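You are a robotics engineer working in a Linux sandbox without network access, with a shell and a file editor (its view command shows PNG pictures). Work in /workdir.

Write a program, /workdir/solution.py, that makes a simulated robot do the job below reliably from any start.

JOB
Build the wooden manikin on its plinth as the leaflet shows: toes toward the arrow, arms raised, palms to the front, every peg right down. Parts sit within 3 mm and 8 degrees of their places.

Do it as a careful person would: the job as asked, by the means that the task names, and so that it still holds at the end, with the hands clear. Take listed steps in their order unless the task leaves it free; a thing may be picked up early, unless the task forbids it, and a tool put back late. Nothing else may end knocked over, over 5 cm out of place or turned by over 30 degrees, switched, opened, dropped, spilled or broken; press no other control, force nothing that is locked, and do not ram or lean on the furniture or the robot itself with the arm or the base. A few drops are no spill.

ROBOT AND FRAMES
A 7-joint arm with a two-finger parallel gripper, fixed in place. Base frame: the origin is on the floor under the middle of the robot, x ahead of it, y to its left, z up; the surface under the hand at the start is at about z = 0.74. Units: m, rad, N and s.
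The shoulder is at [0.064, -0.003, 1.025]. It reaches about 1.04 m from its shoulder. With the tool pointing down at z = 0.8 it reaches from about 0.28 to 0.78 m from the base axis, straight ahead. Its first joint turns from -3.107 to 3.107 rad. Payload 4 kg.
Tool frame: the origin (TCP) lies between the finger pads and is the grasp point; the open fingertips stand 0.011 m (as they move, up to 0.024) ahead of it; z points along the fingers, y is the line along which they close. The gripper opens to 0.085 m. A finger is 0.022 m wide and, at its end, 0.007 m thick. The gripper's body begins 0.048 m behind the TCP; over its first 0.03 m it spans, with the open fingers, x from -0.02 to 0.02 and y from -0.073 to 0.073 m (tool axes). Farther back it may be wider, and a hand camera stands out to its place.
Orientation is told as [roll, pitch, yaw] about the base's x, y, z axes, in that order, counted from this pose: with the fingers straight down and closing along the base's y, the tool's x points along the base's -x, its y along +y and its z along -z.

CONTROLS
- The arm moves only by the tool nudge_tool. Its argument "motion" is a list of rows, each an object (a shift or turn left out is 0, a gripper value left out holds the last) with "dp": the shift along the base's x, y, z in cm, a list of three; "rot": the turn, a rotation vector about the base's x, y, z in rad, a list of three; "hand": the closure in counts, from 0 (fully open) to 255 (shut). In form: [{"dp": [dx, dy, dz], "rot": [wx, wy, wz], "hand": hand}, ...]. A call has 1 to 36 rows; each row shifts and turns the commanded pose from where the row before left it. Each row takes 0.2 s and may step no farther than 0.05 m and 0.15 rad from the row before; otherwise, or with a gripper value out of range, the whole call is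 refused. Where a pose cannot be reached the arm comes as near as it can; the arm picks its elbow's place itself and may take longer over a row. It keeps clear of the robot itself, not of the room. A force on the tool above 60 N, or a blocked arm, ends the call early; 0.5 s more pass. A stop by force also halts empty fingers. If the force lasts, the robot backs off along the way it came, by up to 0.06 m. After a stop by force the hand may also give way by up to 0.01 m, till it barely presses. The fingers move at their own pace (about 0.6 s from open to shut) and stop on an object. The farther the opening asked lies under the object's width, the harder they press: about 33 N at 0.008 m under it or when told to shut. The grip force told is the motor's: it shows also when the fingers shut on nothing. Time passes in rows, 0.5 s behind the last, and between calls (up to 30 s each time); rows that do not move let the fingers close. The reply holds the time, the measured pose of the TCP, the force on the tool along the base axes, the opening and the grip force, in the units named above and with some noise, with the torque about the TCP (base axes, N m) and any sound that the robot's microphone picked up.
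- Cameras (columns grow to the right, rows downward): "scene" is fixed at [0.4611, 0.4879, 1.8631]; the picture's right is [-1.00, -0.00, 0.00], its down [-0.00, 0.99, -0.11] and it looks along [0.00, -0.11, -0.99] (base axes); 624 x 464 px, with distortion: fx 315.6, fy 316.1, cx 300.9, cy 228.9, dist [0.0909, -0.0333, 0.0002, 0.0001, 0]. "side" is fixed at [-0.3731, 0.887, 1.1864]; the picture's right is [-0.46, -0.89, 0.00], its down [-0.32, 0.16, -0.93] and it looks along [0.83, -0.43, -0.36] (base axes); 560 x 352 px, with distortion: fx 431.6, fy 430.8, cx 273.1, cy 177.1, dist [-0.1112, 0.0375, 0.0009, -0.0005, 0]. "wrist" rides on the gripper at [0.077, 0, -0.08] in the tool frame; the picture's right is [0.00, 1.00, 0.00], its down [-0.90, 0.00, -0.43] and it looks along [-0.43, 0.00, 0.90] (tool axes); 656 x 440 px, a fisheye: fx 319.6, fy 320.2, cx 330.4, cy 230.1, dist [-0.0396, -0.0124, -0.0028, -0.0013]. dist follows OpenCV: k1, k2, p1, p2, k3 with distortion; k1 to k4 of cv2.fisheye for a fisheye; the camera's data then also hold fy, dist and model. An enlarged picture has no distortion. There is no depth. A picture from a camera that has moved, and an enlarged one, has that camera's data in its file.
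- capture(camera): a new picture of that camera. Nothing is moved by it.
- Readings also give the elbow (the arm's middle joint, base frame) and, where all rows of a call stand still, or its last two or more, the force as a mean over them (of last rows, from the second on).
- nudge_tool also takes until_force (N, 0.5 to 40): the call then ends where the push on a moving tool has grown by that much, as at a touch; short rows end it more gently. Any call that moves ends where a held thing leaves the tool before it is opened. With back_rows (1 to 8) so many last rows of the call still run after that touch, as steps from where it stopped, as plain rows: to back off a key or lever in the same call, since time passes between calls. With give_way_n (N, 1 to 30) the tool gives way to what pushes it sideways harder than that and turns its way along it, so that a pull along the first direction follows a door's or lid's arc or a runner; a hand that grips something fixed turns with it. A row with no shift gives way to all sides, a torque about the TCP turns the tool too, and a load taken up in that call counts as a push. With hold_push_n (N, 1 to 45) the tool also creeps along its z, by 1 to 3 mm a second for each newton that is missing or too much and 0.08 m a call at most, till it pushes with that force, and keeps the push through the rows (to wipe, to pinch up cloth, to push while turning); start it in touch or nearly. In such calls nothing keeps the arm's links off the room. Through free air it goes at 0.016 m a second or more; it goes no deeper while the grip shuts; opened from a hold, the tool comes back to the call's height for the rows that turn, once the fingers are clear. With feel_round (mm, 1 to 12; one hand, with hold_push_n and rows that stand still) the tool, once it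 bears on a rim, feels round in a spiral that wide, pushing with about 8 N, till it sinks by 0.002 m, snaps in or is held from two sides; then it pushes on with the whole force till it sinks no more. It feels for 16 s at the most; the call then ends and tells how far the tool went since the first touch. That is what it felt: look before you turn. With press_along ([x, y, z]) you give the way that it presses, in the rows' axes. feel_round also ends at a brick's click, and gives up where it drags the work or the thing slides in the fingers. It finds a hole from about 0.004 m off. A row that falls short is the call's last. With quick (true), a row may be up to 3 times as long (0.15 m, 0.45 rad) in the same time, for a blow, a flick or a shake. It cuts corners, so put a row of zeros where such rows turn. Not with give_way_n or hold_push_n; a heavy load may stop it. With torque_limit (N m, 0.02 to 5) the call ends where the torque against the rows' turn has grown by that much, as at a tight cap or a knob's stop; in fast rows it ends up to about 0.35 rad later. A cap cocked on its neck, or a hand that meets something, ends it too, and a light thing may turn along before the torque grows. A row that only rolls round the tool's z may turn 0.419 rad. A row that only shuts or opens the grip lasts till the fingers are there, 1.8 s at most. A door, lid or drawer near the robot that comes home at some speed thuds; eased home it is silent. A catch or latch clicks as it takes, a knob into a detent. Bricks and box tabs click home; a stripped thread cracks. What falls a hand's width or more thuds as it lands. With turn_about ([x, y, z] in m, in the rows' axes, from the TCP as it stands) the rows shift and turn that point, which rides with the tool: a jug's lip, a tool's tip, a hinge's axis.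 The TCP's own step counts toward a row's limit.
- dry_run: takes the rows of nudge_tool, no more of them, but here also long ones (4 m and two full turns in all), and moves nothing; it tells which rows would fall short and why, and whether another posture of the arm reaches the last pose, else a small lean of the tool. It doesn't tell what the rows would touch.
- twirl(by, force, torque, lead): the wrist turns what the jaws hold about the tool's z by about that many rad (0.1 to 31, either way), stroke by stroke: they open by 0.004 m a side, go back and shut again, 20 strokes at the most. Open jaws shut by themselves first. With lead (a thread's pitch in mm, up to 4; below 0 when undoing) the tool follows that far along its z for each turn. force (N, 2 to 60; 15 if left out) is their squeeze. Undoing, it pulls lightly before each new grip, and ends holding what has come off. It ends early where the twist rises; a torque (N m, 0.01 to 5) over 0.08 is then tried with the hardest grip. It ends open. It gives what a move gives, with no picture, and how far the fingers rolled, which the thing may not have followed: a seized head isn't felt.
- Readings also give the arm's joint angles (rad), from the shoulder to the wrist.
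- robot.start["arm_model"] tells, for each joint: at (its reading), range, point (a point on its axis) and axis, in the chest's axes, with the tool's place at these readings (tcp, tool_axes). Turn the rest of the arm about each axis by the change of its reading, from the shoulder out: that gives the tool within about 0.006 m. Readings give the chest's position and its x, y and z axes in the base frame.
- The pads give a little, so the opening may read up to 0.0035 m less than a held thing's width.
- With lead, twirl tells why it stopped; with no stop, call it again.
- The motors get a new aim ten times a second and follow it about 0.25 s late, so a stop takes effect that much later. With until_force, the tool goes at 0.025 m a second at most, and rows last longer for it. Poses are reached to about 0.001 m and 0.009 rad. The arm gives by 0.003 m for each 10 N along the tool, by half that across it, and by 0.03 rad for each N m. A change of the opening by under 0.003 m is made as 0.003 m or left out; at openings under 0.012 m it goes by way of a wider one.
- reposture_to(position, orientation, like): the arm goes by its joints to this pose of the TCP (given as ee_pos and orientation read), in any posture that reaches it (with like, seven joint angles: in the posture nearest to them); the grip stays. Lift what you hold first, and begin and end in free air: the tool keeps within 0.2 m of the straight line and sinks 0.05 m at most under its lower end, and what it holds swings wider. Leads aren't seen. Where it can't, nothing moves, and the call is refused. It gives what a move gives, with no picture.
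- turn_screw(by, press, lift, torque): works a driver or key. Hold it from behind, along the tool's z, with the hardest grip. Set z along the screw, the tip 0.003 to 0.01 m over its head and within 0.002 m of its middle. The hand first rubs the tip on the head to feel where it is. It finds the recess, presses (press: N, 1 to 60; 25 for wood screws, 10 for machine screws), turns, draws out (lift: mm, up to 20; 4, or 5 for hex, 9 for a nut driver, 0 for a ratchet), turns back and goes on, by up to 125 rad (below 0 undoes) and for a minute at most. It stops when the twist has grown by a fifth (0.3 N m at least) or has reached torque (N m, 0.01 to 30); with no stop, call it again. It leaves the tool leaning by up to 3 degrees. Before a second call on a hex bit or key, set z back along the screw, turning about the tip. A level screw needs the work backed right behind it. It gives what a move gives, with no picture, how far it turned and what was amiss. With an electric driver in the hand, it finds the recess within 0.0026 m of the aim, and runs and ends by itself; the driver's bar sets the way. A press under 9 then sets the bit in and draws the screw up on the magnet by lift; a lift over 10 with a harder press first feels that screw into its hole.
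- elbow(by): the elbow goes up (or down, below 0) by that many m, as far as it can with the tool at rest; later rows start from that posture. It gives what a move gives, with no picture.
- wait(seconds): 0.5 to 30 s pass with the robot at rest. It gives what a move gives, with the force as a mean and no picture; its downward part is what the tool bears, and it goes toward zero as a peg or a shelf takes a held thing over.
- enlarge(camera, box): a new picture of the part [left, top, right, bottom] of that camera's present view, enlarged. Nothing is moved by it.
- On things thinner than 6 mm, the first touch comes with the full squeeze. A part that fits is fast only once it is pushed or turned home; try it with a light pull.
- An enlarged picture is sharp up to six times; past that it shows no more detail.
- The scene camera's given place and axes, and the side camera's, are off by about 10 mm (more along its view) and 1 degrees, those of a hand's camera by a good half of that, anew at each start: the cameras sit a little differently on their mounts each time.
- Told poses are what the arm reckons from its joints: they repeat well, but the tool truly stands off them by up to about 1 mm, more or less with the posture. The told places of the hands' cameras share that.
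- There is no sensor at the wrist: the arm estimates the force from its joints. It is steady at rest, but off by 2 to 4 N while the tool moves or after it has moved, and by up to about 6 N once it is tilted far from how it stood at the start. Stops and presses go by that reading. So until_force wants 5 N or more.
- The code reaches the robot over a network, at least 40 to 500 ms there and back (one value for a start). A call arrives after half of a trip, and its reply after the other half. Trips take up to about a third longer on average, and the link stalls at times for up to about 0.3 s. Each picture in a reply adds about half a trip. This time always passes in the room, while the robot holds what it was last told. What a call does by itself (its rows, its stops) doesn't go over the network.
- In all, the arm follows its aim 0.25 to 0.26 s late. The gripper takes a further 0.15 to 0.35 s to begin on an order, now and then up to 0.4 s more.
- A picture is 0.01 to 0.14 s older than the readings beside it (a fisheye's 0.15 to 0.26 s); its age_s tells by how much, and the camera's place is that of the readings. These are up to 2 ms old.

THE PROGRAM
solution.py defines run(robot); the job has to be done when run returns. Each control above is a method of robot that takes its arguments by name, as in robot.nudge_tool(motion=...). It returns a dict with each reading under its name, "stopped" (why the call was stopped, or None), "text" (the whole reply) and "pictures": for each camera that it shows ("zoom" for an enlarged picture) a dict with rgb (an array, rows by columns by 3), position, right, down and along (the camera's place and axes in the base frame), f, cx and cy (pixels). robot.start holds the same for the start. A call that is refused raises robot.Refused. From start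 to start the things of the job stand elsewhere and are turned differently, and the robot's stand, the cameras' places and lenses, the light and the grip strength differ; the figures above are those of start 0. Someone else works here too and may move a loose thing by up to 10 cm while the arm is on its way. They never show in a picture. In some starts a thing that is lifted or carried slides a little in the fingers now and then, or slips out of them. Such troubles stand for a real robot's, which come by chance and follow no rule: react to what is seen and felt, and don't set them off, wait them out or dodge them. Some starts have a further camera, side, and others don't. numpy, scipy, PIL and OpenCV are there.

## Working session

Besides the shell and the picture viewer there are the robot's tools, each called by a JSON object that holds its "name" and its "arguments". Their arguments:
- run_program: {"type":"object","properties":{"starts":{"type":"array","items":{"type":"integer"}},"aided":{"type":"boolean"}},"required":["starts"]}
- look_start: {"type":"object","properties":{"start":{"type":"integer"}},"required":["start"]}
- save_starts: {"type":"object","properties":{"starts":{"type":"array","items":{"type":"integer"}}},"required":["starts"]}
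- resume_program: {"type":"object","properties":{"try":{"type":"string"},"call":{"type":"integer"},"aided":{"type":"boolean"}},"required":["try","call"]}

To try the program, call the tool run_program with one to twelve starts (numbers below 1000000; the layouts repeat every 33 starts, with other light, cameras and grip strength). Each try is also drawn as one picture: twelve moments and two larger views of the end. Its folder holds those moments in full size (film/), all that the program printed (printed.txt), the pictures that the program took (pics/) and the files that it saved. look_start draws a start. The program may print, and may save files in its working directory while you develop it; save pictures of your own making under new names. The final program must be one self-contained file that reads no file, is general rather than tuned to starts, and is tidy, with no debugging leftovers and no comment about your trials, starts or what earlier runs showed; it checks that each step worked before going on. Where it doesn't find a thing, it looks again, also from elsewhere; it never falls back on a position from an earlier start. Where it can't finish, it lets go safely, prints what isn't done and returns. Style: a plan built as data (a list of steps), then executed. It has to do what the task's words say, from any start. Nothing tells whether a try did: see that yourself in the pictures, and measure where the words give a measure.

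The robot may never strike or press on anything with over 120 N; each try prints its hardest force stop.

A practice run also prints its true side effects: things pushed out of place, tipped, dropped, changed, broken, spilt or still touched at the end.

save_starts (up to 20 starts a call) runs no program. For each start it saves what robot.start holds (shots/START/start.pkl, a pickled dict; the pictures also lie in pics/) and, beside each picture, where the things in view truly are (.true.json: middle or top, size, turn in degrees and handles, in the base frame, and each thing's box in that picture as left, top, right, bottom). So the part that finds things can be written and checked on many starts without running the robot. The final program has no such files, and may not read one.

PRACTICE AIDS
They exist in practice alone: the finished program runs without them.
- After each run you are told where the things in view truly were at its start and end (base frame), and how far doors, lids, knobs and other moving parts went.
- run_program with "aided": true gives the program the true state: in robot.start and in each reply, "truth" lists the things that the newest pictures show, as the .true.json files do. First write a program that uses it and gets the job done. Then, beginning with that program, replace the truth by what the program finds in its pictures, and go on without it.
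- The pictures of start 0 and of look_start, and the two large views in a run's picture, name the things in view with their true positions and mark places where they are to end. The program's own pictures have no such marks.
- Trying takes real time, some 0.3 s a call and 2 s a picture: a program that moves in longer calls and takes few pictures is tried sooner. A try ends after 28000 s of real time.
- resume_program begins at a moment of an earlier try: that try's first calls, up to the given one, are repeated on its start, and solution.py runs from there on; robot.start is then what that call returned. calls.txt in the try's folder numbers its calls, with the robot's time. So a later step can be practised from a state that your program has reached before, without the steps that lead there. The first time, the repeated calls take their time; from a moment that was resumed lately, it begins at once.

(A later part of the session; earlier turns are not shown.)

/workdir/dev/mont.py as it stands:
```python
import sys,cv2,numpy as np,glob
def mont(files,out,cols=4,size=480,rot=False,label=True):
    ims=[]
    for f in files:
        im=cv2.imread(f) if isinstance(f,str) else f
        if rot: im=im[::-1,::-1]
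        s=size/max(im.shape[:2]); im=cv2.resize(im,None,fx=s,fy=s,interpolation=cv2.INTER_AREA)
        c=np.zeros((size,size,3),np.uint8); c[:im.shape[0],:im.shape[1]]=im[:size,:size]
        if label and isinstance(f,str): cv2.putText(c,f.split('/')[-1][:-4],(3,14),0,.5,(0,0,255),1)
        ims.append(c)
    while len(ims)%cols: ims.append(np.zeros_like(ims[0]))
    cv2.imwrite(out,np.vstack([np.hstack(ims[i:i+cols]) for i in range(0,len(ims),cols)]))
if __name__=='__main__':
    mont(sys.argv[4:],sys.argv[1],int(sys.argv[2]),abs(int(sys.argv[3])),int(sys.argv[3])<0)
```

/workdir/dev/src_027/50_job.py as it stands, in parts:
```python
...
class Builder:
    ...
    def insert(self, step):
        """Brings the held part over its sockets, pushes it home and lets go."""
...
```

{"name": "run_program", "arguments": {"starts": [195,201,202,207,216,228,217,200,205,211]}}

```text
start 195: the program ran to its end; ended at 3814 s after 1787 calls; force stops 0; side effects: none; picture: runs/027_start195/film.png
truly, at the start (base frame, m): weighted plinth middle [0.725, -0.016, 0.75], turned 4.0 degrees; manikin hips middle [0.715, -0.412, 0.77], turned 158.0 degrees; manikin chest middle [0.605, 0.195, 0.781], turned 90.0 degrees; manikin head middle [0.489, 0.421, 0.771], turned 99.0 degrees; manikin foot middle [0.702, -0.1, 0.749], turned -44.0 degrees; manikin shin middle [0.68, -0.29, 0.784], turned 90.0 degrees; manikin thigh middle [0.502, -0.069, 0.752], turned 80.0 degrees; manikin upper arm middle [0.68, 0.19, 0.766], turned -90.0 degrees; manikin forearm middle [0.48, 0.197, 0.769], turned 29.0 degrees; manikin hand middle [0.53, 0.097, 0.764], turned -50.0 degrees; manikin foot middle [0.58, -0.071, 0.754], turned -135.0 degrees; manikin shin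 middle [0.68, -0.23, 0.784], turned 90.0 degrees; manikin thigh middle [0.528, -0.366, 0.752], turned 155.0 degrees; manikin upper arm middle [0.68, 0.331, 0.766], turned 90.0 degrees; manikin forearm middle [0.752, 0.233, 0.748], turned 93.0 degrees; manikin hand middle [0.858, 0.175, 0.746], turned 156.0 degrees
truly, at the end (base frame, m): weighted plinth middle [0.725, -0.015, 0.75], turned 4.0 degrees; manikin hips middle [0.725, -0.008, 0.934], turned -176.0 degrees; manikin chest middle [0.725, -0.008, 0.987], turned -176.0 degrees; manikin head middle [0.725, -0.008, 1.041], turned 94.0 degrees; manikin foot middle [0.709, -0.024, 0.767], turned 4.0 degrees; manikin shin middle [0.742, -0.007, 0.812], turned 4.0 degrees; manikin thigh middle [0.708, -0.009, 0.877], turned 4.0 degrees; manikin upper arm middle [0.664, -0.013, 1.02], turned -176.0 degrees; manikin forearm middle [0.813, -0.002, 1.057], turned -176.0 degrees; manikin hand middle [0.635, -0.015, 1.098], turned 4.0 degrees; manikin foot middle [0.743, -0.021, 0.767], turned 4.0 degrees; manikin shin middle [0.708, -0.009, 0.812], turned 94.0 degrees; manikin thigh middle [0.742, -0.007, 0.877], turned -176.0 degrees; manikin upper arm middle [0.785, -0.003, 1.02], turned 4.0 degrees; manikin forearm middle [0.637, -0.015, 1.057], turned 94.0 degrees; manikin hand middle [0.814, -0.002, 1.098], turned -176.0 degrees
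Trouble: the right foot cannot be set in as it lies in the fingers
Trouble: the hips is not where it was
Trouble: the forearm slipped out of the fingers
Trouble: the left hand cannot be set in as it lies in the fingers
Trouble: the hand slipped out of the fingers
Trouble: the hand slipped out of the fingers
Trouble: the left hand cannot be set in as it lies in the fingers
Trouble: the fingers did not close on the hand
The manikin is built.

start 201: the program ran to its end; ended at 1913 s after 928 calls; force stops 0; side effects: none; picture: runs/027_start201/film.png
truly, at the start (base frame, m): weighted plinth middle [0.505, -0.092, 0.75], turned 167.0 degrees; manikin hips middle [0.631, -0.037, 0.77], turned -173.0 degrees; manikin chest middle [0.464, -0.52, 0.775], turned 2.0 degrees; manikin head middle [0.336, -0.199, 0.771], turned 152.0 degrees; manikin foot middle [0.312, 0.285, 0.754], turned -109.0 degrees; manikin shin middle [0.4, 0.18, 0.784], turned -87.0 degrees; manikin thigh middle [0.329, 0.237, 0.752], turned 40.0 degrees; manikin upper arm middle [0.47, -0.29, 0.766], turned 90.0 degrees; manikin forearm middle [0.34, -0.382, 0.769], turned 34.0 degrees; manikin hand middle [0.48, 0.006, 0.764], turned -126.0 degrees; manikin foot middle [0.355, -0.071, 0.754], turned -159.0 degrees; manikin shin middle [0.404, 0.12, 0.784], turned -87.0 degrees; manikin thigh middle [0.511, 0.336, 0.752], turned -56.0 degrees; manikin upper arm middle [0.47, -0.431, 0.766], turned -90.0 degrees; manikin forearm middle [0.719, -0.226, 0.769], turned 108.0 degrees; manikin hand middle [0.6, -0.518, 0.764], turned 130.0 degrees
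truly, at the end (base frame, m): weighted plinth middle [0.504, -0.092, 0.75], turned 167.0 degrees; manikin hips middle [0.503, -0.099, 0.934], turned 167.0 degrees; manikin chest middle [0.503, -0.099, 0.987], turned 167.0 degrees; manikin head middle [0.503, -0.099, 1.041], turned 77.0 degrees; manikin foot middle [0.489, -0.081, 0.767], turned 167.0 degrees; manikin shin middle [0.486, -0.095, 0.812], turned -103.0 degrees; manikin thigh middle [0.519, -0.103, 0.877], turned 167.0 degrees; manikin upper arm middle [0.562, -0.112, 1.02], turned -13.0 degrees; manikin forearm middle [0.416, -0.079, 1.057], turned 167.0 degrees; manikin hand middle [0.415, -0.079, 1.098], turned 167.0 degrees; manikin foot middle [0.523, -0.088, 0.767], turned 167.0 degrees; manikin shin middle [0.519, -0.103, 0.812], turned -103.0 degrees; manikin thigh middle [0.486, -0.095, 0.877], turned 167.0 degrees; manikin upper arm middle [0.444, -0.085, 1.02], turned 167.0 degrees; manikin forearm middle [0.589, -0.118, 1.057], turned 167.0 degrees; manikin hand middle [0.59, -0.118, 1.098], turned 167.0 degrees
Trouble: the thigh slipped out of the fingers
The manikin is built.

start 202: the program ran to its end; ended at 4212 s after 1794 calls; force stops 0; side effects: none; picture: runs/027_start202/film.png
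truly, at the start (base frame, m): weighted plinth middle [0.504, -0.061, 0.75], turned 179.0 degrees; manikin hips middle [0.575, 0.367, 0.77], turned -33.0 degrees; manikin chest middle [0.6, -0.222, 0.775], turned 51.0 degrees; manikin head middle [0.648, -0.517, 0.771], turned 61.0 degrees; manikin foot middle [0.333, 0.05, 0.754], turned -19.0 degrees; manikin shin middle [0.47, 0.19, 0.784], turned -90.0 degrees; manikin thigh middle [0.627, -0.016, 0.752], turned 131.0 degrees; manikin upper arm middle [0.47, -0.29, 0.766], turned 90.0 degrees; manikin forearm middle [0.371, -0.414, 0.769], turned -45.0 degrees; manikin hand middle [0.333, -0.412, 0.764], turned 86.0 degrees; manikin foot middle [0.358, -0.115, 0.754], turned -81.0 degrees; manikin shin middle [0.47, 0.13, 0.784], turned -90.0 degrees; manikin thigh middle [0.638, 0.133, 0.752], turned 16.0 degrees; manikin upper arm middle [0.47, -0.431, 0.766], turned -90.0 degrees; manikin forearm middle [0.672, -0.271, 0.769], turned -100.0 degrees; manikin hand middle [0.729, -0.33, 0.764], turned 105.0 degrees
truly, at the end (base frame, m): weighted plinth middle [0.504, -0.061, 0.75], turned 179.0 degrees; manikin hips middle [0.575, 0.367, 0.77], turned -33.0 degrees; manikin chest middle [0.6, -0.222, 0.775], turned 51.0 degrees; manikin head middle [0.648, -0.517, 0.771], turned 61.0 degrees; manikin foot middle [0.333, 0.05, 0.754], turned -19.0 degrees; manikin shin middle [0.47, 0.19, 0.784], turned -90.0 degrees; manikin thigh middle [0.627, -0.016, 0.752], turned 131.0 degrees; manikin upper arm middle [0.47, -0.29, 0.766], turned 90.0 degrees; manikin forearm middle [0.371, -0.414, 0.769], turned -45.0 degrees; manikin hand middle [0.333, -0.412, 0.764], turned 86.0 degrees; manikin foot middle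 [0.358, -0.115, 0.754], turned -81.0 degrees; manikin shin middle [0.47, 0.13, 0.784], turned -90.0 degrees; manikin thigh middle [0.638, 0.133, 0.752], turned 16.0 degrees; manikin upper arm middle [0.47, -0.431, 0.766], turned -90.0 degrees; manikin forearm middle [0.672, -0.271, 0.769], turned -100.0 degrees; manikin hand middle [0.729, -0.33, 0.764], turned 105.0 degrees
Trouble: the right foot is not to be found
Given up: the time is up
Not done: right foot, left foot, right shin, left shin, right thigh, left thigh, hips, chest, head, right upper arm, left upper arm, right forearm, left forearm, right hand, left hand, the last check

start 207: the program ran to its end; ended at 4207 s after 1619 calls; force stops 0; side effects: none; picture: runs/027_start207/film.png
truly, at the start (base frame, m): weighted plinth middle [0.453, 0.391, 0.75], turned -45.0 degrees; manikin hips middle [0.406, 0.528, 0.77], turned 37.0 degrees; manikin chest middle [0.721, 0.428, 0.775], turned 53.0 degrees; manikin head middle [0.404, 0.299, 0.771], turned 13.0 degrees; manikin foot middle [0.126, 0.771, 0.754], turned 159.0 degrees; manikin shin middle [0.202, 0.654, 0.784], turned -57.0 degrees; manikin thigh middle [0.243, 0.426, 0.752], turned 71.0 degrees; manikin upper arm middle [0.537, 0.269, 0.766], turned 135.0 degrees; manikin forearm middle [0.309, 0.325, 0.769], turned 129.0 degrees; manikin hand middle [0.567, 0.451, 0.764], turned -51.0 degrees; manikin foot middle [0.149, 0.455, 0.754], turned 91.0 degrees; manikin shin middle [0.235, 0.604, 0.784], turned -57.0 degrees; manikin thigh middle [0.285, 0.364, 0.752], turned 4.0 degrees; manikin upper arm middle [0.637, 0.17, 0.766], turned -45.0 degrees; manikin forearm middle [0.703, 0.312, 0.769], turned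 8.0 degrees; manikin hand middle [0.529, 0.079, 0.764], turned 29.0 degrees
truly, at the end (base frame, m): weighted plinth middle [0.453, 0.391, 0.75], turned -45.0 degrees; manikin hips middle [0.406, 0.528, 0.77], turned 37.0 degrees; manikin chest middle [0.721, 0.428, 0.775], turned 53.0 degrees; manikin head middle [0.404, 0.299, 0.771], turned 13.0 degrees; manikin foot middle [0.637, -0.06, 0.749], turned -30.0 degrees; manikin shin middle [0.202, 0.654, 0.784], turned -57.0 degrees; manikin thigh middle [0.243, 0.426, 0.752], turned 71.0 degrees; manikin upper arm middle [0.537, 0.269, 0.766], turned 135.0 degrees; manikin forearm middle [0.309, 0.325, 0.769], turned 129.0 degrees; manikin hand middle [0.567, 0.451, 0.764], turned -51.0 degrees; manikin foot middle [0.156, 0.508, 0.749], turned 76.0 degrees; manikin shin middle [0.235, 0.604, 0.784], turned -57.0 degrees; manikin thigh middle [0.285, 0.364, 0.752], turned 4.0 degrees; manikin upper arm middle [0.637, 0.17, 0.766], turned -45.0 degrees; manikin forearm middle [0.703, 0.312, 0.769], turned 8.0 degrees; manikin hand middle [0.529, 0.079, 0.764], turned 29.0 degrees
Given up: the time is up
Not done: right foot, left foot, right shin, left shin, right thigh, left thigh, hips, chest, head, right upper arm, left upper arm, right forearm, left forearm, right hand, left hand, the last check

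start 216: the program ran to its end; ended at 1582 s after 943 calls; force stops 0; side effects: none; picture: runs/027_start216/film.png
truly, at the start (base frame, m): weighted plinth middle [0.597, 0.012, 0.75], turned -91.0 degrees; manikin hips middle [0.721, 0.495, 0.77], turned -162.0 degrees; manikin chest middle [0.446, 0.128, 0.775], turned -155.0 degrees; manikin head middle [0.69, -0.301, 0.771], turned -109.0 degrees; manikin foot middle [0.761, 0.05, 0.754], turned 53.0 degrees; manikin shin middle [0.6, 0.335, 0.784], turned -87.0 degrees; manikin thigh middle [0.782, 0.286, 0.752], turned -174.0 degrees; manikin upper arm middle [0.57, -0.14, 0.766], turned 90.0 degrees; manikin forearm middle [0.432, -0.335, 0.769], turned 172.0 degrees; manikin hand middle [0.389, -0.053, 0.764], turned 119.0 degrees; manikin foot middle [0.402, 0.355, 0.754], turned -97.0 degrees; manikin shin middle [0.603, 0.275, 0.784], turned -87.0 degrees; manikin thigh middle [0.539, 0.485, 0.752], turned -119.0 degrees; manikin upper arm middle [0.531, -0.373, 0.747], turned 141.0 degrees; manikin forearm middle [0.437, -0.301, 0.769], turned -55.0 degrees; manikin hand middle [0.502, -0.045, 0.764], turned -3.0 degrees
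truly, at the end (base frame, m): weighted plinth middle [0.597, 0.013, 0.75], turned -91.0 degrees; manikin hips middle [0.604, 0.012, 0.934], turned 89.0 degrees; manikin chest middle [0.604, 0.012, 0.987], turned 88.0 degrees; manikin head middle [0.604, 0.012, 1.041], turned -92.0 degrees; manikin foot middle [0.589, -0.004, 0.767], turned -91.0 degrees; manikin shin middle [0.605, 0.029, 0.812], turned 179.0 degrees; manikin thigh middle [0.604, -0.005, 0.877], turned -91.0 degrees; manikin upper arm middle [0.606, 0.073, 1.02], turned 88.0 degrees; manikin forearm middle [0.602, -0.076, 1.057], turned 89.0 degrees; manikin hand middle [0.606, 0.102, 1.098], turned 88.0 degrees; manikin foot middle [0.59, 0.03, 0.767], turned -91.0 degrees; manikin shin middle [0.604, -0.005, 0.812], turned 179.0 degrees; manikin thigh middle [0.605, 0.029, 0.877], turned 179.0 degrees; manikin upper arm middle [0.602, -0.048, 1.02], turned -92.0 degrees; manikin forearm middle [0.606, 0.101, 1.057], turned 88.0 degrees; manikin hand middle [0.602, -0.077, 1.098], turned 89.0 degrees
Trouble: the upper arm slipped out of the fingers
The manikin is built.

start 228: the program ran to its end; ended at 3021 s after 1569 calls; force stops 0; side effects: none; picture: runs/027_start228/film.png
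truly, at the start (base frame, m): weighted plinth middle [0.725, -0.016, 0.75], turned 4.0 degrees; manikin hips middle [0.715, -0.412, 0.77], turned 158.0 degrees; manikin chest middle [0.605, 0.195, 0.781], turned 90.0 degrees; manikin head middle [0.489, 0.421, 0.771], turned 99.0 degrees; manikin foot middle [0.702, -0.1, 0.749], turned -44.0 degrees; manikin shin middle [0.68, -0.29, 0.784], turned 90.0 degrees; manikin thigh middle [0.502, -0.069, 0.752], turned 80.0 degrees; manikin upper arm middle [0.68, 0.19, 0.766], turned -90.0 degrees; manikin forearm middle [0.48, 0.197, 0.769], turned 29.0 degrees; manikin hand middle [0.53, 0.097, 0.764], turned -50.0 degrees; manikin foot middle [0.58, -0.071, 0.754], turned -135.0 degrees; manikin shin middle [0.68, -0.23, 0.784], turned 90.0 degrees; manikin thigh middle [0.528, -0.366, 0.752], turned 155.0 degrees; manikin upper arm middle [0.68, 0.331, 0.766], turned 90.0 degrees; manikin forearm middle [0.752, 0.233, 0.748], turned 93.0 degrees; manikin hand middle [0.858, 0.175, 0.746], turned 156.0 degrees
truly, at the end (base frame, m): weighted plinth middle [0.725, -0.016, 0.75], turned 4.0 degrees; manikin hips middle [0.725, -0.008, 0.934], turned -175.0 degrees; manikin chest middle [0.725, -0.008, 0.987], turned -175.0 degrees; manikin head middle [0.725, -0.008, 1.041], turned 5.0 degrees; manikin foot middle [0.709, -0.024, 0.767], turned 5.0 degrees; manikin shin middle [0.742, -0.007, 0.812], turned 95.0 degrees; manikin thigh middle [0.708, -0.009, 0.877], turned 5.0 degrees; manikin upper arm middle [0.664, -0.013, 1.02], turned -175.0 degrees; manikin forearm middle [0.637, -0.015, 1.057], turned 95.0 degrees; manikin hand middle [0.635, -0.015, 1.098], turned -175.0 degrees; manikin foot middle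 [0.743, -0.021, 0.767], turned 4.0 degrees; manikin shin middle [0.708, -0.009, 0.812], turned 95.0 degrees; manikin thigh middle [0.742, -0.007, 0.877], turned -175.0 degrees; manikin upper arm middle [0.785, -0.003, 1.02], turned 5.0 degrees; manikin forearm middle [0.813, -0.001, 1.057], turned -175.0 degrees; manikin hand middle [0.814, -0.001, 1.098], turned 5.0 degrees
Trouble: the head is not where it was
Trouble: the left forearm cannot be set in as it lies in the fingers
Trouble: the right hand is not in its place
Trouble: the hand slipped out of the fingers
Trouble: the fingers did not close on the hand
Trouble: the fingers did not close on the hand
The manikin is built.

start 217: the program ran to its end; ended at 4207 s after 2424 calls; force stops 0; side effects: none; picture: runs/027_start217/film.png
truly, at the start (base frame, m): weighted plinth middle [0.398, 0.546, 0.75], turned 49.0 degrees; manikin hips middle [0.057, 0.582, 0.77], turned -163.0 degrees; manikin chest middle [0.382, 0.138, 0.775], turned 93.0 degrees; manikin head middle [0.392, 0.399, 0.771], turned -177.0 degrees; manikin foot middle [0.245, 0.761, 0.754], turned -138.0 degrees; manikin shin middle [0.176, 0.654, 0.784], turned -44.0 degrees; manikin thigh middle [0.525, 0.492, 0.752], turned 164.0 degrees; manikin upper arm middle [0.502, 0.292, 0.766], turned 135.0 degrees; manikin forearm middle [0.581, 0.487, 0.769], turned -47.0 degrees; manikin hand middle [0.371, 0.326, 0.764], turned -178.0 degrees; manikin foot middle [0.064, 0.798, 0.754], turned -93.0 degrees; manikin shin middle [0.218, 0.612, 0.784], turned -44.0 degrees; manikin thigh middle [0.311, 0.362, 0.752], turned -107.0 degrees; manikin upper arm middle [0.602, 0.192, 0.766], turned -45.0 degrees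; manikin forearm middle [0.631, 0.367, 0.769], turned -121.0 degrees; manikin hand middle [0.504, 0.146, 0.764], turned -129.0 degrees
truly, at the end (base frame, m): weighted plinth middle [0.4, 0.547, 0.75], turned 49.0 degrees; manikin hips middle [-0.002, 0.59, 0.757], turned -163.0 degrees; manikin chest middle [0.382, 0.138, 0.775], turned 93.0 degrees; manikin head middle [0.521, 0.408, 0.754], turned 156.0 degrees; manikin foot middle [0.031, 0.611, 0.766], turned 21.0 degrees; manikin shin middle [0.176, 0.654, 0.784], turned -44.0 degrees; manikin thigh middle [0.525, 0.492, 0.752], turned 164.0 degrees; manikin upper arm middle [0.502, 0.292, 0.766], turned 135.0 degrees; manikin forearm middle [0.581, 0.487, 0.769], turned -47.0 degrees; manikin hand middle [0.371, 0.326, 0.764], turned -178.0 degrees; manikin foot middle [0.418, 0.548, 0.769], turned -35.0 degrees; manikin shin middle [0.218, 0.612, 0.784], turned -44.0 degrees; manikin thigh middle [0.311, 0.362, 0.752], turned -107.0 degrees; manikin upper arm middle [0.602, 0.192, 0.766], turned -45.0 degrees; manikin forearm middle [0.631, 0.367, 0.769], turned -121.0 degrees; manikin hand middle [0.504, 0.146, 0.764], turned -129.0 degrees
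Trouble: the right foot does not find its socket
Trouble: the right foot does not find its socket
Trouble: the right foot cannot be set in as it lies in the fingers
Trouble: the right foot cannot be set in as it lies in the fingers
Trouble: the foot slipped out of the fingers
Trouble: the right foot is not in its place
Trouble: the foot slipped out of the fingers
Trouble: the foot slipped out of the fingers
Trouble: the right foot is not to be found
Given up: the time is up
Not done: right foot, left foot, right shin, left shin, right thigh, left thigh, hips, chest, head, right upper arm, left upper arm, right forearm, left forearm, right hand, left hand, the last check

start 200: the program ran to its end; ended at 4214 s after 1842 calls; force stops 0; side effects: none; picture: runs/027_start200/film.png
truly, at the start (base frame, m): weighted plinth middle [0.524, 0.317, 0.75], turned 164.0 degrees; manikin hips middle [0.078, 0.479, 0.77], turned -149.0 degrees; manikin chest middle [0.404, 0.077, 0.775], turned -52.0 degrees; manikin head middle [0.729, -0.061, 0.771], turned -140.0 degrees; manikin foot middle [0.406, 0.614, 0.754], turned -174.0 degrees; manikin shin middle [0.269, 0.467, 0.784], turned -45.0 degrees; manikin thigh middle [0.296, 0.643, 0.752], turned -122.0 degrees; manikin upper arm middle [0.599, 0.149, 0.766], turned 136.0 degrees; manikin forearm middle [0.566, -0.049, 0.769], turned 109.0 degrees; manikin hand middle [0.364, 0.32, 0.764], turned 42.0 degrees; manikin foot middle [0.471, 0.122, 0.754], turned 172.0 degrees; manikin shin middle [0.311, 0.424, 0.784], turned -45.0 degrees; manikin thigh middle [0.411, 0.169, 0.752], turned 85.0 degrees; manikin upper arm middle [0.701, 0.051, 0.766], turned -44.0 degrees; manikin forearm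 middle [0.766, 0.201, 0.769], turned -112.0 degrees; manikin hand middle [0.409, 0.26, 0.764], turned 87.0 degrees
truly, at the end (base frame, m): weighted plinth middle [0.524, 0.317, 0.75], turned 164.0 degrees; manikin hips middle [0.522, 0.31, 0.934], turned -16.0 degrees; manikin chest middle [0.522, 0.31, 0.987], turned 164.0 degrees; manikin head middle [0.522, 0.31, 1.041], turned -106.0 degrees; manikin foot middle [0.542, 0.319, 0.767], turned 164.0 degrees; manikin shin middle [0.506, 0.315, 0.812], turned 74.0 degrees; manikin thigh middle [0.506, 0.315, 0.877], turned 74.0 degrees; manikin upper arm middle [0.464, 0.327, 1.021], turned 164.0 degrees; manikin forearm middle [0.566, -0.049, 0.769], turned 109.0 degrees; manikin hand middle [0.364, 0.32, 0.764], turned 42.0 degrees; manikin foot middle [0.51, 0.329, 0.767], turned 164.0 degrees; manikin shin middle [0.538, 0.305, 0.812], turned 164.0 degrees; manikin thigh middle [0.539, 0.305, 0.877], turned 74.0 degrees; manikin upper arm middle [0.701, 0.051, 0.766], turned -44.0 degrees; manikin forearm middle [0.766, 0.201, 0.769], turned -112.0 degrees; manikin hand middle [0.409, 0.26, 0.764], turned 87.0 degrees
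Trouble: the hips is not where it was
Given up: the time is up
Not done: right forearm, left forearm, right hand, left hand, the last check

start 205: the program ran to its end; ended at 2094 s after 1044 calls; force stops 0; side effects: none; picture: runs/027_start205/film.png
truly, at the start (base frame, m): weighted plinth middle [0.481, -0.022, 0.75], turned 8.0 degrees; manikin hips middle [0.361, 0.094, 0.77], turned 83.0 degrees; manikin chest middle [0.296, -0.265, 0.775], turned 84.0 degrees; manikin head middle [0.701, -0.255, 0.771], turned -171.0 degrees; manikin foot middle [0.678, 0.24, 0.754], turned -170.0 degrees; manikin shin middle [0.47, 0.24, 0.784], turned -90.0 degrees; manikin thigh middle [0.666, -0.076, 0.752], turned -70.0 degrees; manikin upper arm middle [0.579, -0.249, 0.766], turned 89.0 degrees; manikin forearm middle [0.491, -0.271, 0.769], turned 27.0 degrees; manikin hand middle [0.624, -0.105, 0.764], turned -6.0 degrees; manikin foot middle [0.619, 0.016, 0.754], turned 167.0 degrees; manikin shin middle [0.47, 0.18, 0.784], turned -90.0 degrees; manikin thigh middle [0.403, 0.327, 0.752], turned -158.0 degrees; manikin upper arm middle [0.576, -0.39, 0.766], turned -91.0 degrees; manikin forearm middle [0.482, -0.196, 0.769], turned 132.0 degrees; manikin hand middle [0.43, -0.118, 0.764], turned 129.0 degrees
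truly, at the end (base frame, m): weighted plinth middle [0.481, -0.022, 0.75], turned 8.0 degrees; manikin hips middle [0.48, -0.014, 0.934], turned -172.0 degrees; manikin chest middle [0.48, -0.015, 0.987], turned 8.0 degrees; manikin head middle [0.48, -0.015, 1.041], turned -82.0 degrees; manikin foot middle [0.465, -0.031, 0.767], turned 8.0 degrees; manikin shin middle [0.463, -0.017, 0.812], turned 98.0 degrees; manikin thigh middle [0.463, -0.017, 0.877], turned -172.0 degrees; manikin upper arm middle [0.42, -0.023, 1.02], turned -172.0 degrees; manikin forearm middle [0.567, -0.002, 1.057], turned -82.0 degrees; manikin hand middle [0.568, -0.001, 1.098], turned 8.0 degrees; manikin foot middle [0.498, -0.026, 0.767], turned 8.0 degrees; manikin shin middle [0.496, -0.012, 0.812], turned 8.0 degrees; manikin thigh middle [0.496, -0.012, 0.877], turned -82.0 degrees; manikin upper arm middle [0.54, -0.006, 1.02], turned 8.0 degrees; manikin forearm middle [0.392, -0.027, 1.057], turned -82.0 degrees; manikin hand middle [0.391, -0.027, 1.098], turned -172.0 degrees
Trouble: the upper arm slipped out of the fingers
Trouble: the forearm is not where it was
The manikin is built.

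start 211: the program ran to its end; ended at 3222 s after 1367 calls; force stops 0; side effects: none; picture: runs/027_start211/film.png
truly, at the start (base frame, m): weighted plinth middle [0.366, 0.41, 0.75], turned -46.0 degrees; manikin hips middle [0.09, 0.434, 0.77], turned 113.0 degrees; manikin chest middle [0.727, 0.157, 0.775], turned -125.0 degrees; manikin head middle [0.564, 0.452, 0.771], turned -119.0 degrees; manikin foot middle [0.255, 0.733, 0.754], turned -180.0 degrees; manikin shin middle [0.127, 0.608, 0.784], turned -45.0 degrees; manikin thigh middle [0.277, 0.517, 0.752], turned -48.0 degrees; manikin upper arm middle [0.437, 0.294, 0.76], turned -80.0 degrees; manikin forearm middle [0.248, 0.389, 0.769], turned -55.0 degrees; manikin hand middle [0.395, 0.518, 0.764], turned -5.0 degrees; manikin foot middle [0.265, 0.338, 0.754], turned -66.0 degrees; manikin shin middle [0.17, 0.566, 0.784], turned -45.0 degrees; manikin thigh middle [0.34, 0.577, 0.752], turned 8.0 degrees; manikin upper arm middle [0.563, 0.162, 0.766], turned -46.0 degrees; manikin forearm middle [0.712, 0.356, 0.769], turned 169.0 degrees; manikin hand middle [0.47, 0.066, 0.764], turned -136.0 degrees
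truly, at the end (base frame, m): weighted plinth middle [0.366, 0.41, 0.75], turned -46.0 degrees; manikin hips middle [0.371, 0.415, 0.934], turned -46.0 degrees; manikin chest middle [0.371, 0.415, 0.987], turned 134.0 degrees; manikin head middle [0.371, 0.415, 1.041], turned -46.0 degrees; manikin foot middle [0.349, 0.417, 0.767], turned -45.0 degrees; manikin shin middle [0.383, 0.403, 0.812], turned -45.0 degrees; manikin thigh middle [0.383, 0.403, 0.877], turned -136.0 degrees; manikin upper arm middle [0.413, 0.372, 1.021], turned -46.0 degrees; manikin forearm middle [0.433, 0.352, 1.057], turned 44.0 degrees; manikin hand middle [0.308, 0.479, 1.098], turned -45.0 degrees; manikin foot middle [0.373, 0.393, 0.767], turned -45.0 degrees; manikin shin middle [0.359, 0.427, 0.812], turned 135.0 degrees; manikin thigh middle [0.359, 0.427, 0.877], turned -136.0 degrees; manikin upper arm middle [0.329, 0.459, 1.02], turned 135.0 degrees; manikin forearm middle [0.309, 0.478, 1.057], turned -135.0 degrees; manikin hand middle [0.47, 0.066, 0.764], turned -136.0 degrees
Trouble: the fingers cannot get at the hand
Trouble: the fingers cannot get at the hand
Trouble: the fingers cannot get at the hand
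Trouble: the fingers cannot get at the hand
Trouble: the fingers cannot get at the hand
Trouble: the fingers cannot get at the hand
Trouble: the fingers cannot get at the hand
Trouble: the fingers cannot get at the hand
Trouble: the fingers cannot get at the hand
Trouble: the fingers cannot get at the hand
Trouble: the fingers cannot get at the hand
Trouble: the fingers cannot get at the hand
Trouble: the fingers cannot get at the hand
Trouble: the fingers cannot get at the hand
Trouble: the fingers cannot get at the hand
Given up: there were too many tries in vain
Not done: left hand, the last check
```

```bash
cd /workdir; for s in 202 207 200; do echo "--- $s"; grep -v "stopped: touch\|lead \| tray " runs/027_start$s/log.txt | sed 's/  */ /g' | cut -c1-130 | head -24; grep "explored" runs/027_start$s/log.txt | cut -c1-150; done
```

```text
--- 202
 52 leaflet [0.65, 0.66] [0.51 0.06] 179.43273066214854
 103 plinth [503.37 -61.34 759.34] support 0.87 [ 3.16 15.67 -4.29 -0.62 1.67 3.82 1.45 -0.17 -0.35 0.73 0.7 ]
 103 arrow 0.032713186 0.8938179
 103 leaflet [0.66, 0.73] [0.51 0.1 ] 179.43273066214854
 103 heap (696, 0.0)
 133 spot [ 602.69 -223.85] chest [ 599.25 -222.99 774.32] 0.84
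 133 heap (262, 0.0)
 153 spot [ 468.89 -424.78] upper arm [ 469.32 -431.21 766.25] 0.87
 153 heap (120, 0.1)
 174 spot [ 471.57 -302.99] upper arm [ 469.13 -289.54 765.82] 0.92
 174 heap (379, 0.0)
 200 spot [ 648.11 -518.7 ] head [ 647.04 -517.53 770.65] 0.89
 220 heap (115, 0.1)
 242 spot [ 671.54 -271.08] forearm [ 670.93 -271. 768.49] 0.86
 242 heap (708, 0.0)
 265 spot [ 749.75 -121.42] hips [748.38 -91.4 754.57] 0.21
 265 heap (843, 0.0)
 292 spot [750.09 -74.42] hips [746.49 -82.89 771.9 ] 0.24
 292 heap (810, 0.0)
 319 spot [742.63 6.81] hips [747.68 -7.96 771.6 ] 0.32
 348 spot [747.68 -7.96] hips [749.91 2.62 778.01] 0.25
 348 heap (280, 0.0)
 382 spot [716.16 24.63] hips [743.96 33.95 770.84] 0.24
 382 heap (367, 0.0)
1401 explored; missing ['foot', 'shin', 'hand'] surveys 3 [ 1.17 16.37 -4.72 -0.93  1.14  4.17  1.26 -0.59 -0.21  0.84  1.18]
--- 207
 48 leaflet [0.36, 0.76] [0.56 0.31] -134.2926816580371
 98 plinth [452. 390.97 759.66] support 0.89 [ 8.33 -7.96 -0.97 -7.39 -1.4 1.09 0.61 -0.13 -1.88 -1.2 0.05]
 98 arrow 0.033758495 1.0250497
 98 leaflet [0.36, 0.74] [0.55 0.31] -134.2926816580371
 98 heap (345, 0.0)
 124 spot [251.23 423.57] thigh [242.89 425.6 751.64] 0.90
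 124 heap (164, 0.1)
 147 spot [281.13 377.08] thigh [284.51 363.38 751.54] 0.88
 147 heap (169, 0.1)
 177 spot [145.23 455.76] foot [147.76 455.16 754.3 ] 0.77
 177 heap (161, 0.1)
 196 spot [233.63 607.55] shin [234.13 603.79 784.86] 0.93
 196 heap (193, 0.1)
 219 spot [200.68 658.68] shin [200.79 653.88 784.7 ] 0.93
 219 heap (729, 0.0)
 248 spot [404.37 528.13] hips [404.51 527.75 769.6 ] 0.90
 248 heap (640, 0.0)
 274 spot [569.8 621.17] chest [556.16 618.58 787.65] 0.17
 274 heap (289, 0.0)
 306 spot [598.53 604.43] chest [552.32 616.36 789.67] 0.19
 306 heap (185, 0.1)
 341 spot [558.68 593.01] chest [555.32 615.14 787.8 ] 0.16
 341 heap (312, 0.0)
 376 spot [563.37 657.3 ] chest [554.95 612.5 791.83] 0.18
1352 explored; missing ['head', 'upper arm', 'forearm', 'hand'] surveys 3 [ 8.26 -7.63 -2.59 -7.58 -1.39  1.77 -0.22 -0.61 -1.48 -1.28  0.04]
--- 200
 48 leaflet [0.95, 0.66] [0.49 0.72] 42.000009180362014
 92 plinth [524.16 316.98 759.83] support 0.88 [-0.86 5.73 -6.02 -1.14 2.43 7.02 0.08 0.9 0. -0.22 -0.5 ]
 92 arrow 0.77780616 0.035430443
 92 leaflet [0.96, 0.71] [0.49 0.71] 42.000009180362014
 92 heap (411, 0.0)
 118 spot [306.77 423.95] shin [311.4 424.53 784.55] 0.88
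 118 heap (445, 0.0)
 136 spot [265.51 469.11] shin [269.08 466.89 784.73] 0.89
 136 heap (461, 0.0)
 152 spot [295.98 638.02] thigh [296.14 643.68 751.29] 0.87
 152 heap (295, 0.0)
 172 spot [406.97 608.12] foot [406.68 613.92 754.75] 0.88
 172 heap (142, 0.1)
 191 spot [282.66 433.77] hips [300.54 423.33 765.64] 0.10
 191 heap (682, 0.0)
 222 spot [ 78.55 481.36] hips [ 78.77 479.55 769.45] 0.76
 222 heap (103, 0.1)
 240 spot [250.43 458.86] thigh [270.78 443.28 772.9 ] 0.14
 240 heap (104, 0.1)
 271 spot [312.18 400.95] head [297.06 430.7 760.89] 0.16
 271 heap (139, 0.1)
 304 spot [363.88 323.03] hand [364.82 320.73 763.8 ] 0.88
 304 heap (385, 0.0)
 322 spot [424.89 169.08] thigh [411.62 169.04 751.6 ] 0.81
1567 explored; missing ['upper arm'] surveys 3 [-0.17  6.76 -7.15 -1.53  2.68  7.69 -1.5   0.45  0.31 -0.39 -0.12]
```

```bash
cd /workdir; python3 - <<'E'
import cv2,glob,sys
sys.path.insert(0,'dev')
from mont import mont
ims=[]
for s in (202,207,200,217,211):
    fs=sorted(glob.glob(f'runs/027_start{s}/pics/*'))
    fs=[f for f in fs if f.endswith('.png') or f.endswith('.jpg')]
    print(s,len(fs),fs[:3])
    for f in [f for f in fs if 'scene' in f][:1]+[f for f in fs if 'wrist' in f][3:5]:
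        im=cv2.imread(f); cv2.putText(im,str(s),(5,25),0,.8,(255,0,255),2); ims.append(im)
mont(ims,'tmp/a.png',3,560)
E
```

```text
202 515 ['runs/027_start202/pics/000_scene.png', 'runs/027_start202/pics/000_side.png', 'runs/027_start202/pics/000_wrist.png']
207 423 ['runs/027_start207/pics/000_scene.png', 'runs/027_start207/pics/000_side.png', 'runs/027_start207/pics/000_wrist.png']
200 525 ['runs/027_start200/pics/000_scene.png', 'runs/027_start200/pics/000_side.png', 'runs/027_start200/pics/000_wrist.png']
217 702 ['runs/027_start217/pics/000_scene.png', 'runs/027_start217/pics/000_side.png', 'runs/027_start217/pics/000_wrist.png']
211 383 ['runs/027_start211/pics/000_scene.png', 'runs/027_start211/pics/000_side.png', 'runs/027_start211/pics/000_wrist.png']
```

View /workdir/tmp/a.png

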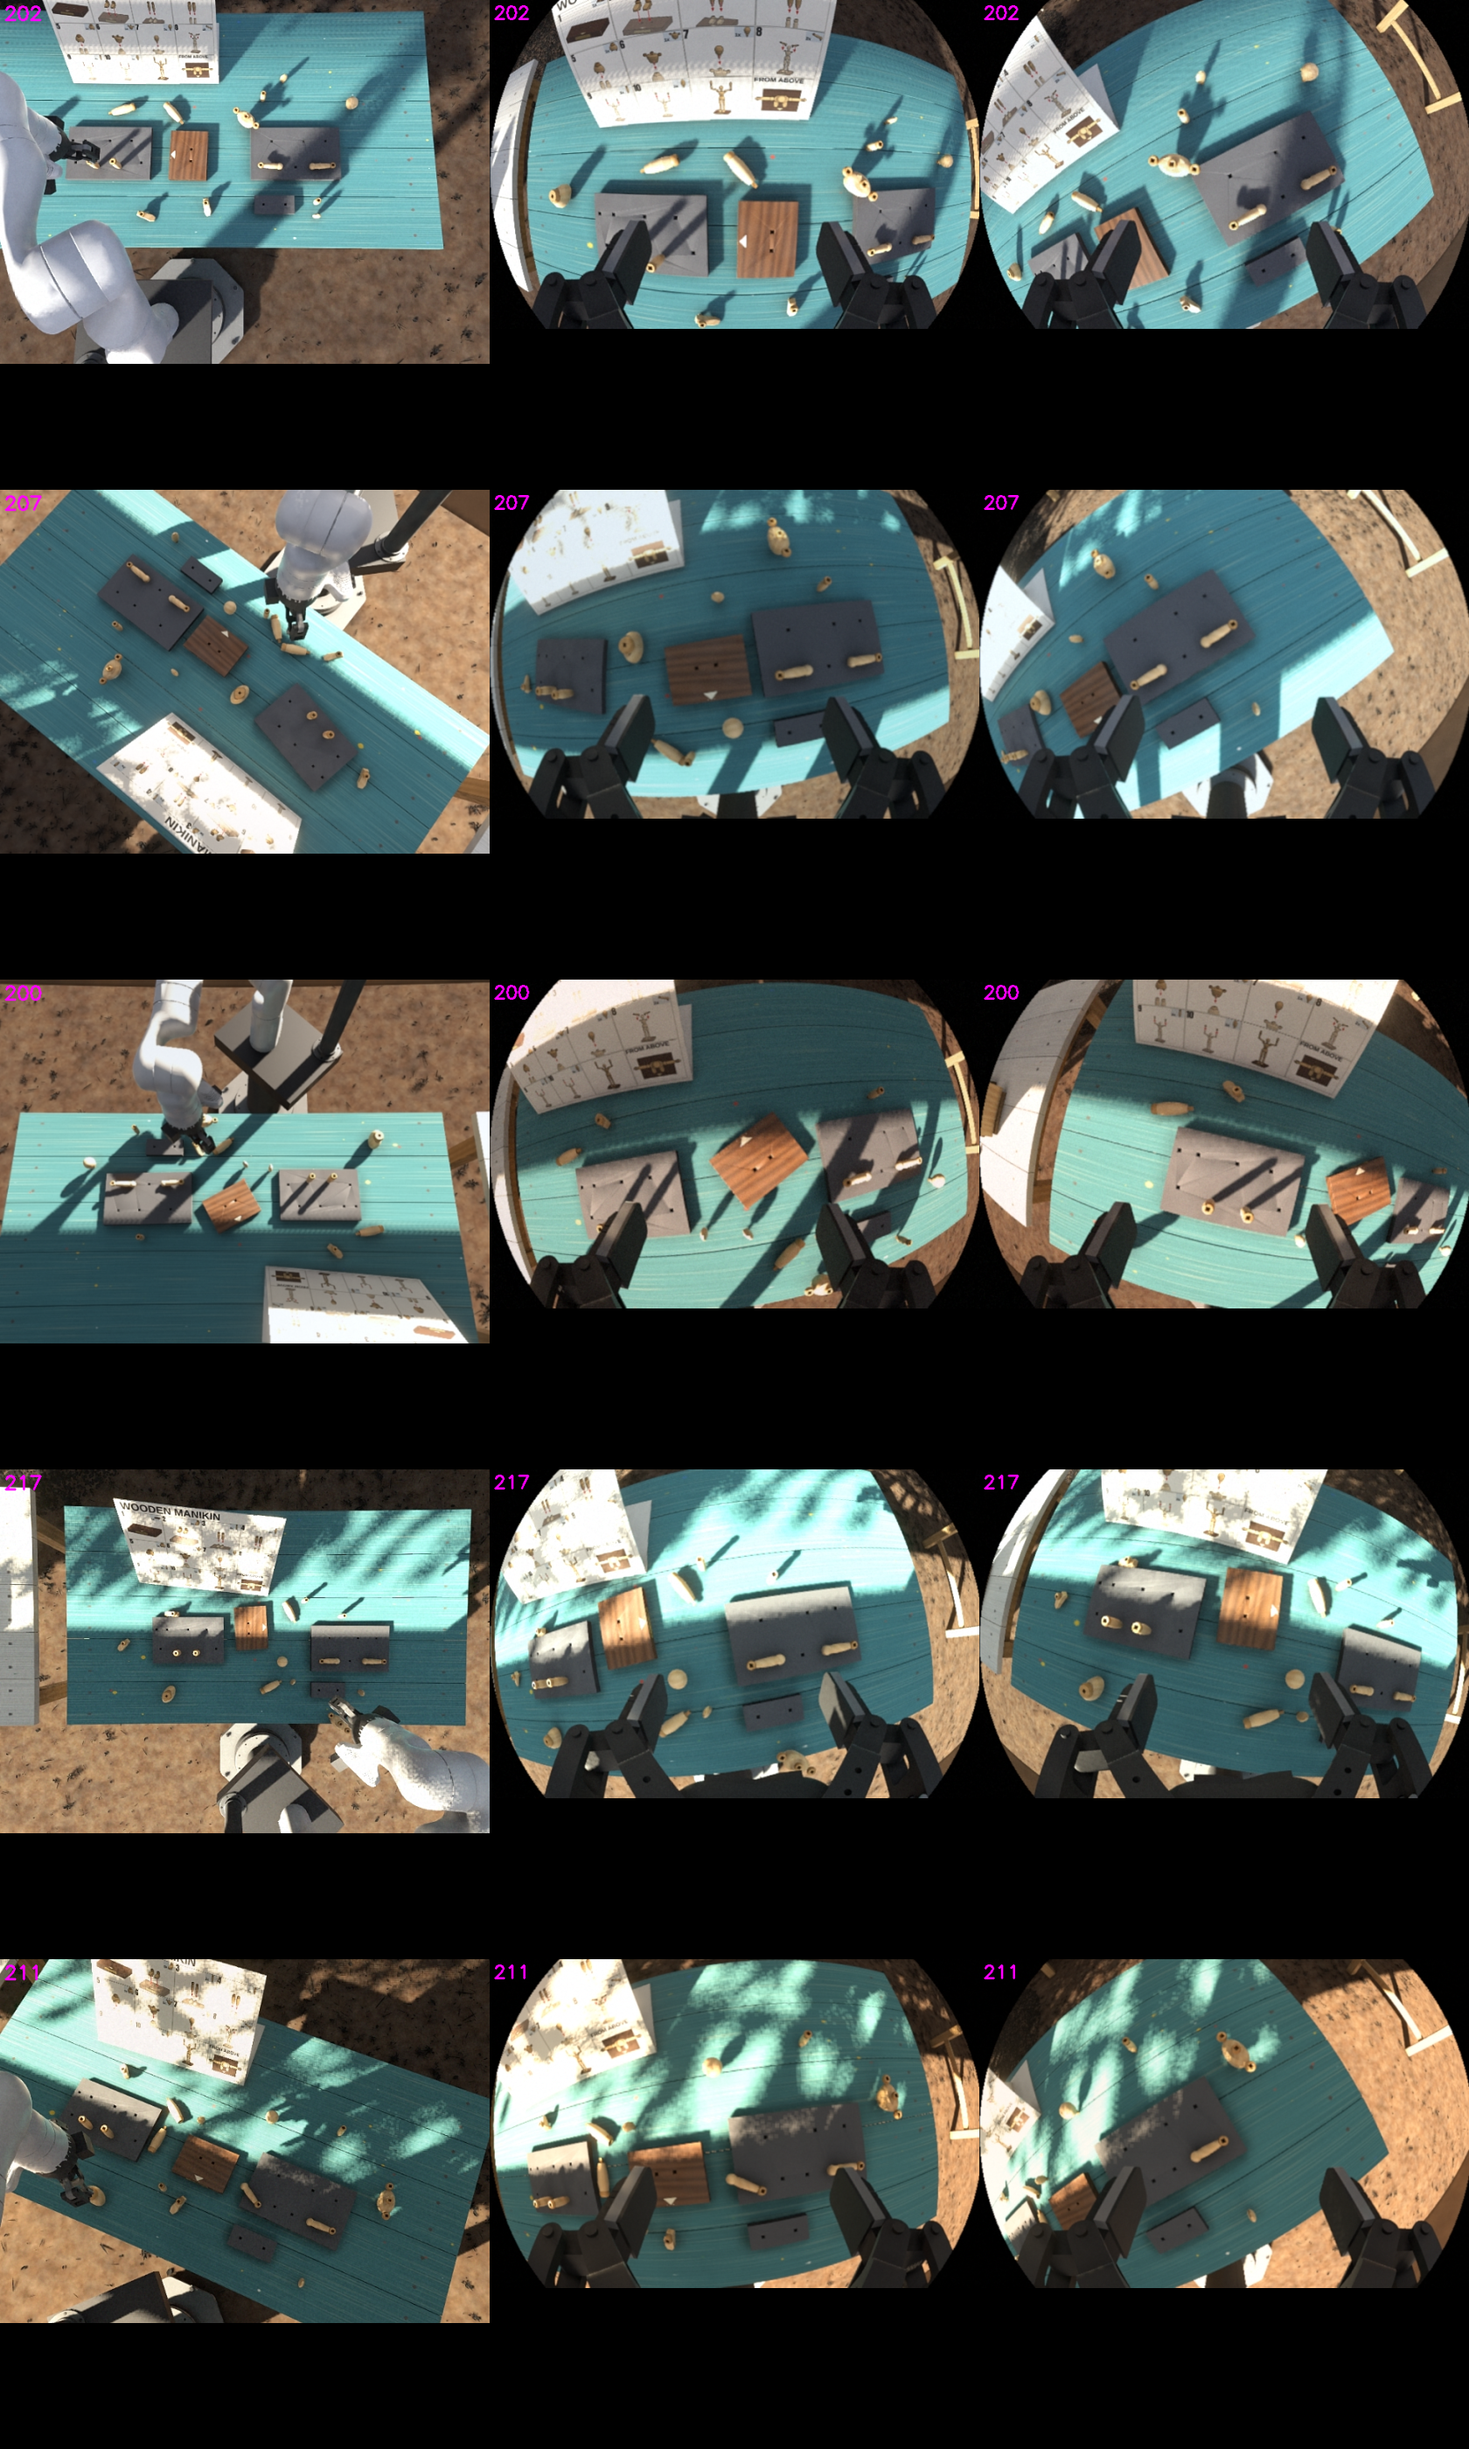

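```bash
cd /workdir; for f in runs/02[0-7]*/log.txt; do s=${f#runs/}; s=${s%/log.txt}; echo "$s L$(( ${s##*start} % 33 )) $(grep -m2 ' leaflet' $f | tail -1 | sed 's/  */ /g' | cut -d' ' -f3- | cut -c1-42) $(grep explored $f | sed 's/  */ /g' | cut -c1-8)"; done | sed 's/_start/ /; s/leaflet//' | awk '{print}' | paste - - | cut -c1-140
```

```text
024 101 L2  [0.96, 0.68] [0.49 0.72] 41.999989  488 exp	024 104 L5  [0.9, 0.66] [0.75 0.4 ] 0.54516200  470 exp
024 106 L7  [0.69, 0.67] [0.8 0.18] 1.5  422 exp	024 107 L8  [0.89, 0.67] [0.41 0.7 ] 51.806919  456 exp
024 109 L10  [0.95, 0.69] [0.51 0.75] 49.499996  507 exp	024 110 L11  [0.8, 0.7] [0.53 0.66] 52.50000696  474 exp
024 112 L13  [0.95, 0.74] [0.42 0.77] 49.500005  438 exp	024 115 L16  [0.78, 0.67] [0.46 0.72] 44.341457  480 exp
024 118 L19  [0.81, 0.63] [0.44 0.8 ] 41.330318  420 exp	024 119 L20  [0.94, 0.65] [0.79 0.2 ] -1.998215  439 exp
025 153 L21  [0.93, 0.67] [0.52 0.72] 44.439190  406 exp	025 154 L22  [0.86, 0.62] [0.34 0.82] 46.500004  397 exp
025 155 L23  [0.76, 0.53] [0.51 0.71] 46.500003  410 exp	025 157 L25  [0.88, 0.73] [0.4 0.82] 48.8414572  407 exp
025 158 L26  [0.92, 0.7] [0.4 0.78] 49.49999825  395 exp	025 159 L27  [0.93, 0.61] [0.78 0.36] -4.939088  411 exp
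025 160 L28  [0.9, 0.64] [0.54 0.72] 42.2908401  403 exp	025 161 L29  [0.95, 0.56] [0.51 0.7 ] 45.000006  385 exp
025 162 L30  [0.6, 0.95] [ 0.35 -0.25] -178.5  465 exp	025 163 L31  [0.91, 0.78] [0.57 0.84] 38.999996  437 exp
026 165 L0  [0.87, 0.61] [0.5 0.83] 45.7848192  424 exp	026 166 L1  [0.85, 0.63] [0.38 0.82] 43.500003  454 exp
026 171 L6  [0.87, 0.54] [0.4 0.76] 44.9999972  451 exp	026 177 L12  [0.86, 0.64] [0.39 0.8 ] 45.000000  410 exp
026 179 L14  [0.91, 0.6] [0.48 0.81] 46.4943283  474 exp	026 180 L15  [0.86, 0.73] [0.41 0.82] 42.939189  510 exp
026 182 L17  [0.88, 0.59] [0.45 0.78] 37.500020  415 exp	026 189 L24  [0.82, 0.49] [0.4 0.78] 50.1437394  412 exp
026 195 L30  [0.57, 0.95] [ 0.34 -0.24] -178.5  500 exp	026 197 L32  [0.94, 0.69] [0.8 0.13] -5.1365844  429 exp
027 195 L30  [0.57, 0.95] [ 0.34 -0.24] -178.5  484 exp	027 200 L2  [0.96, 0.71] [0.49 0.71] 42.000009 1567 exp
027 201 L3  [0.94, 0.66] [0.77 0.06] 4.5  470 exp	027 202 L4  [0.66, 0.73] [0.51 0.1 ] 179.43273 1401 exp
027 205 L7  [0.94, 0.7] [0.81 0.18] 0.0  472 exp	027 207 L9  [0.36, 0.74] [0.55 0.31] -134.2926 1352 exp
027 211 L13  [0.91, 0.74] [0.42 0.77] 49.500029  791 exp	027 216 L18  [0.88, 0.76] [0.88 0.31] 1.5  393 exp
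027 217 L19  [0.86, 0.69] [0.43 0.8 ] 40.5  402 exp	027 228 L30  [0.6, 0.95] [ 0.35 -0.24] -178.5  518 exp
```

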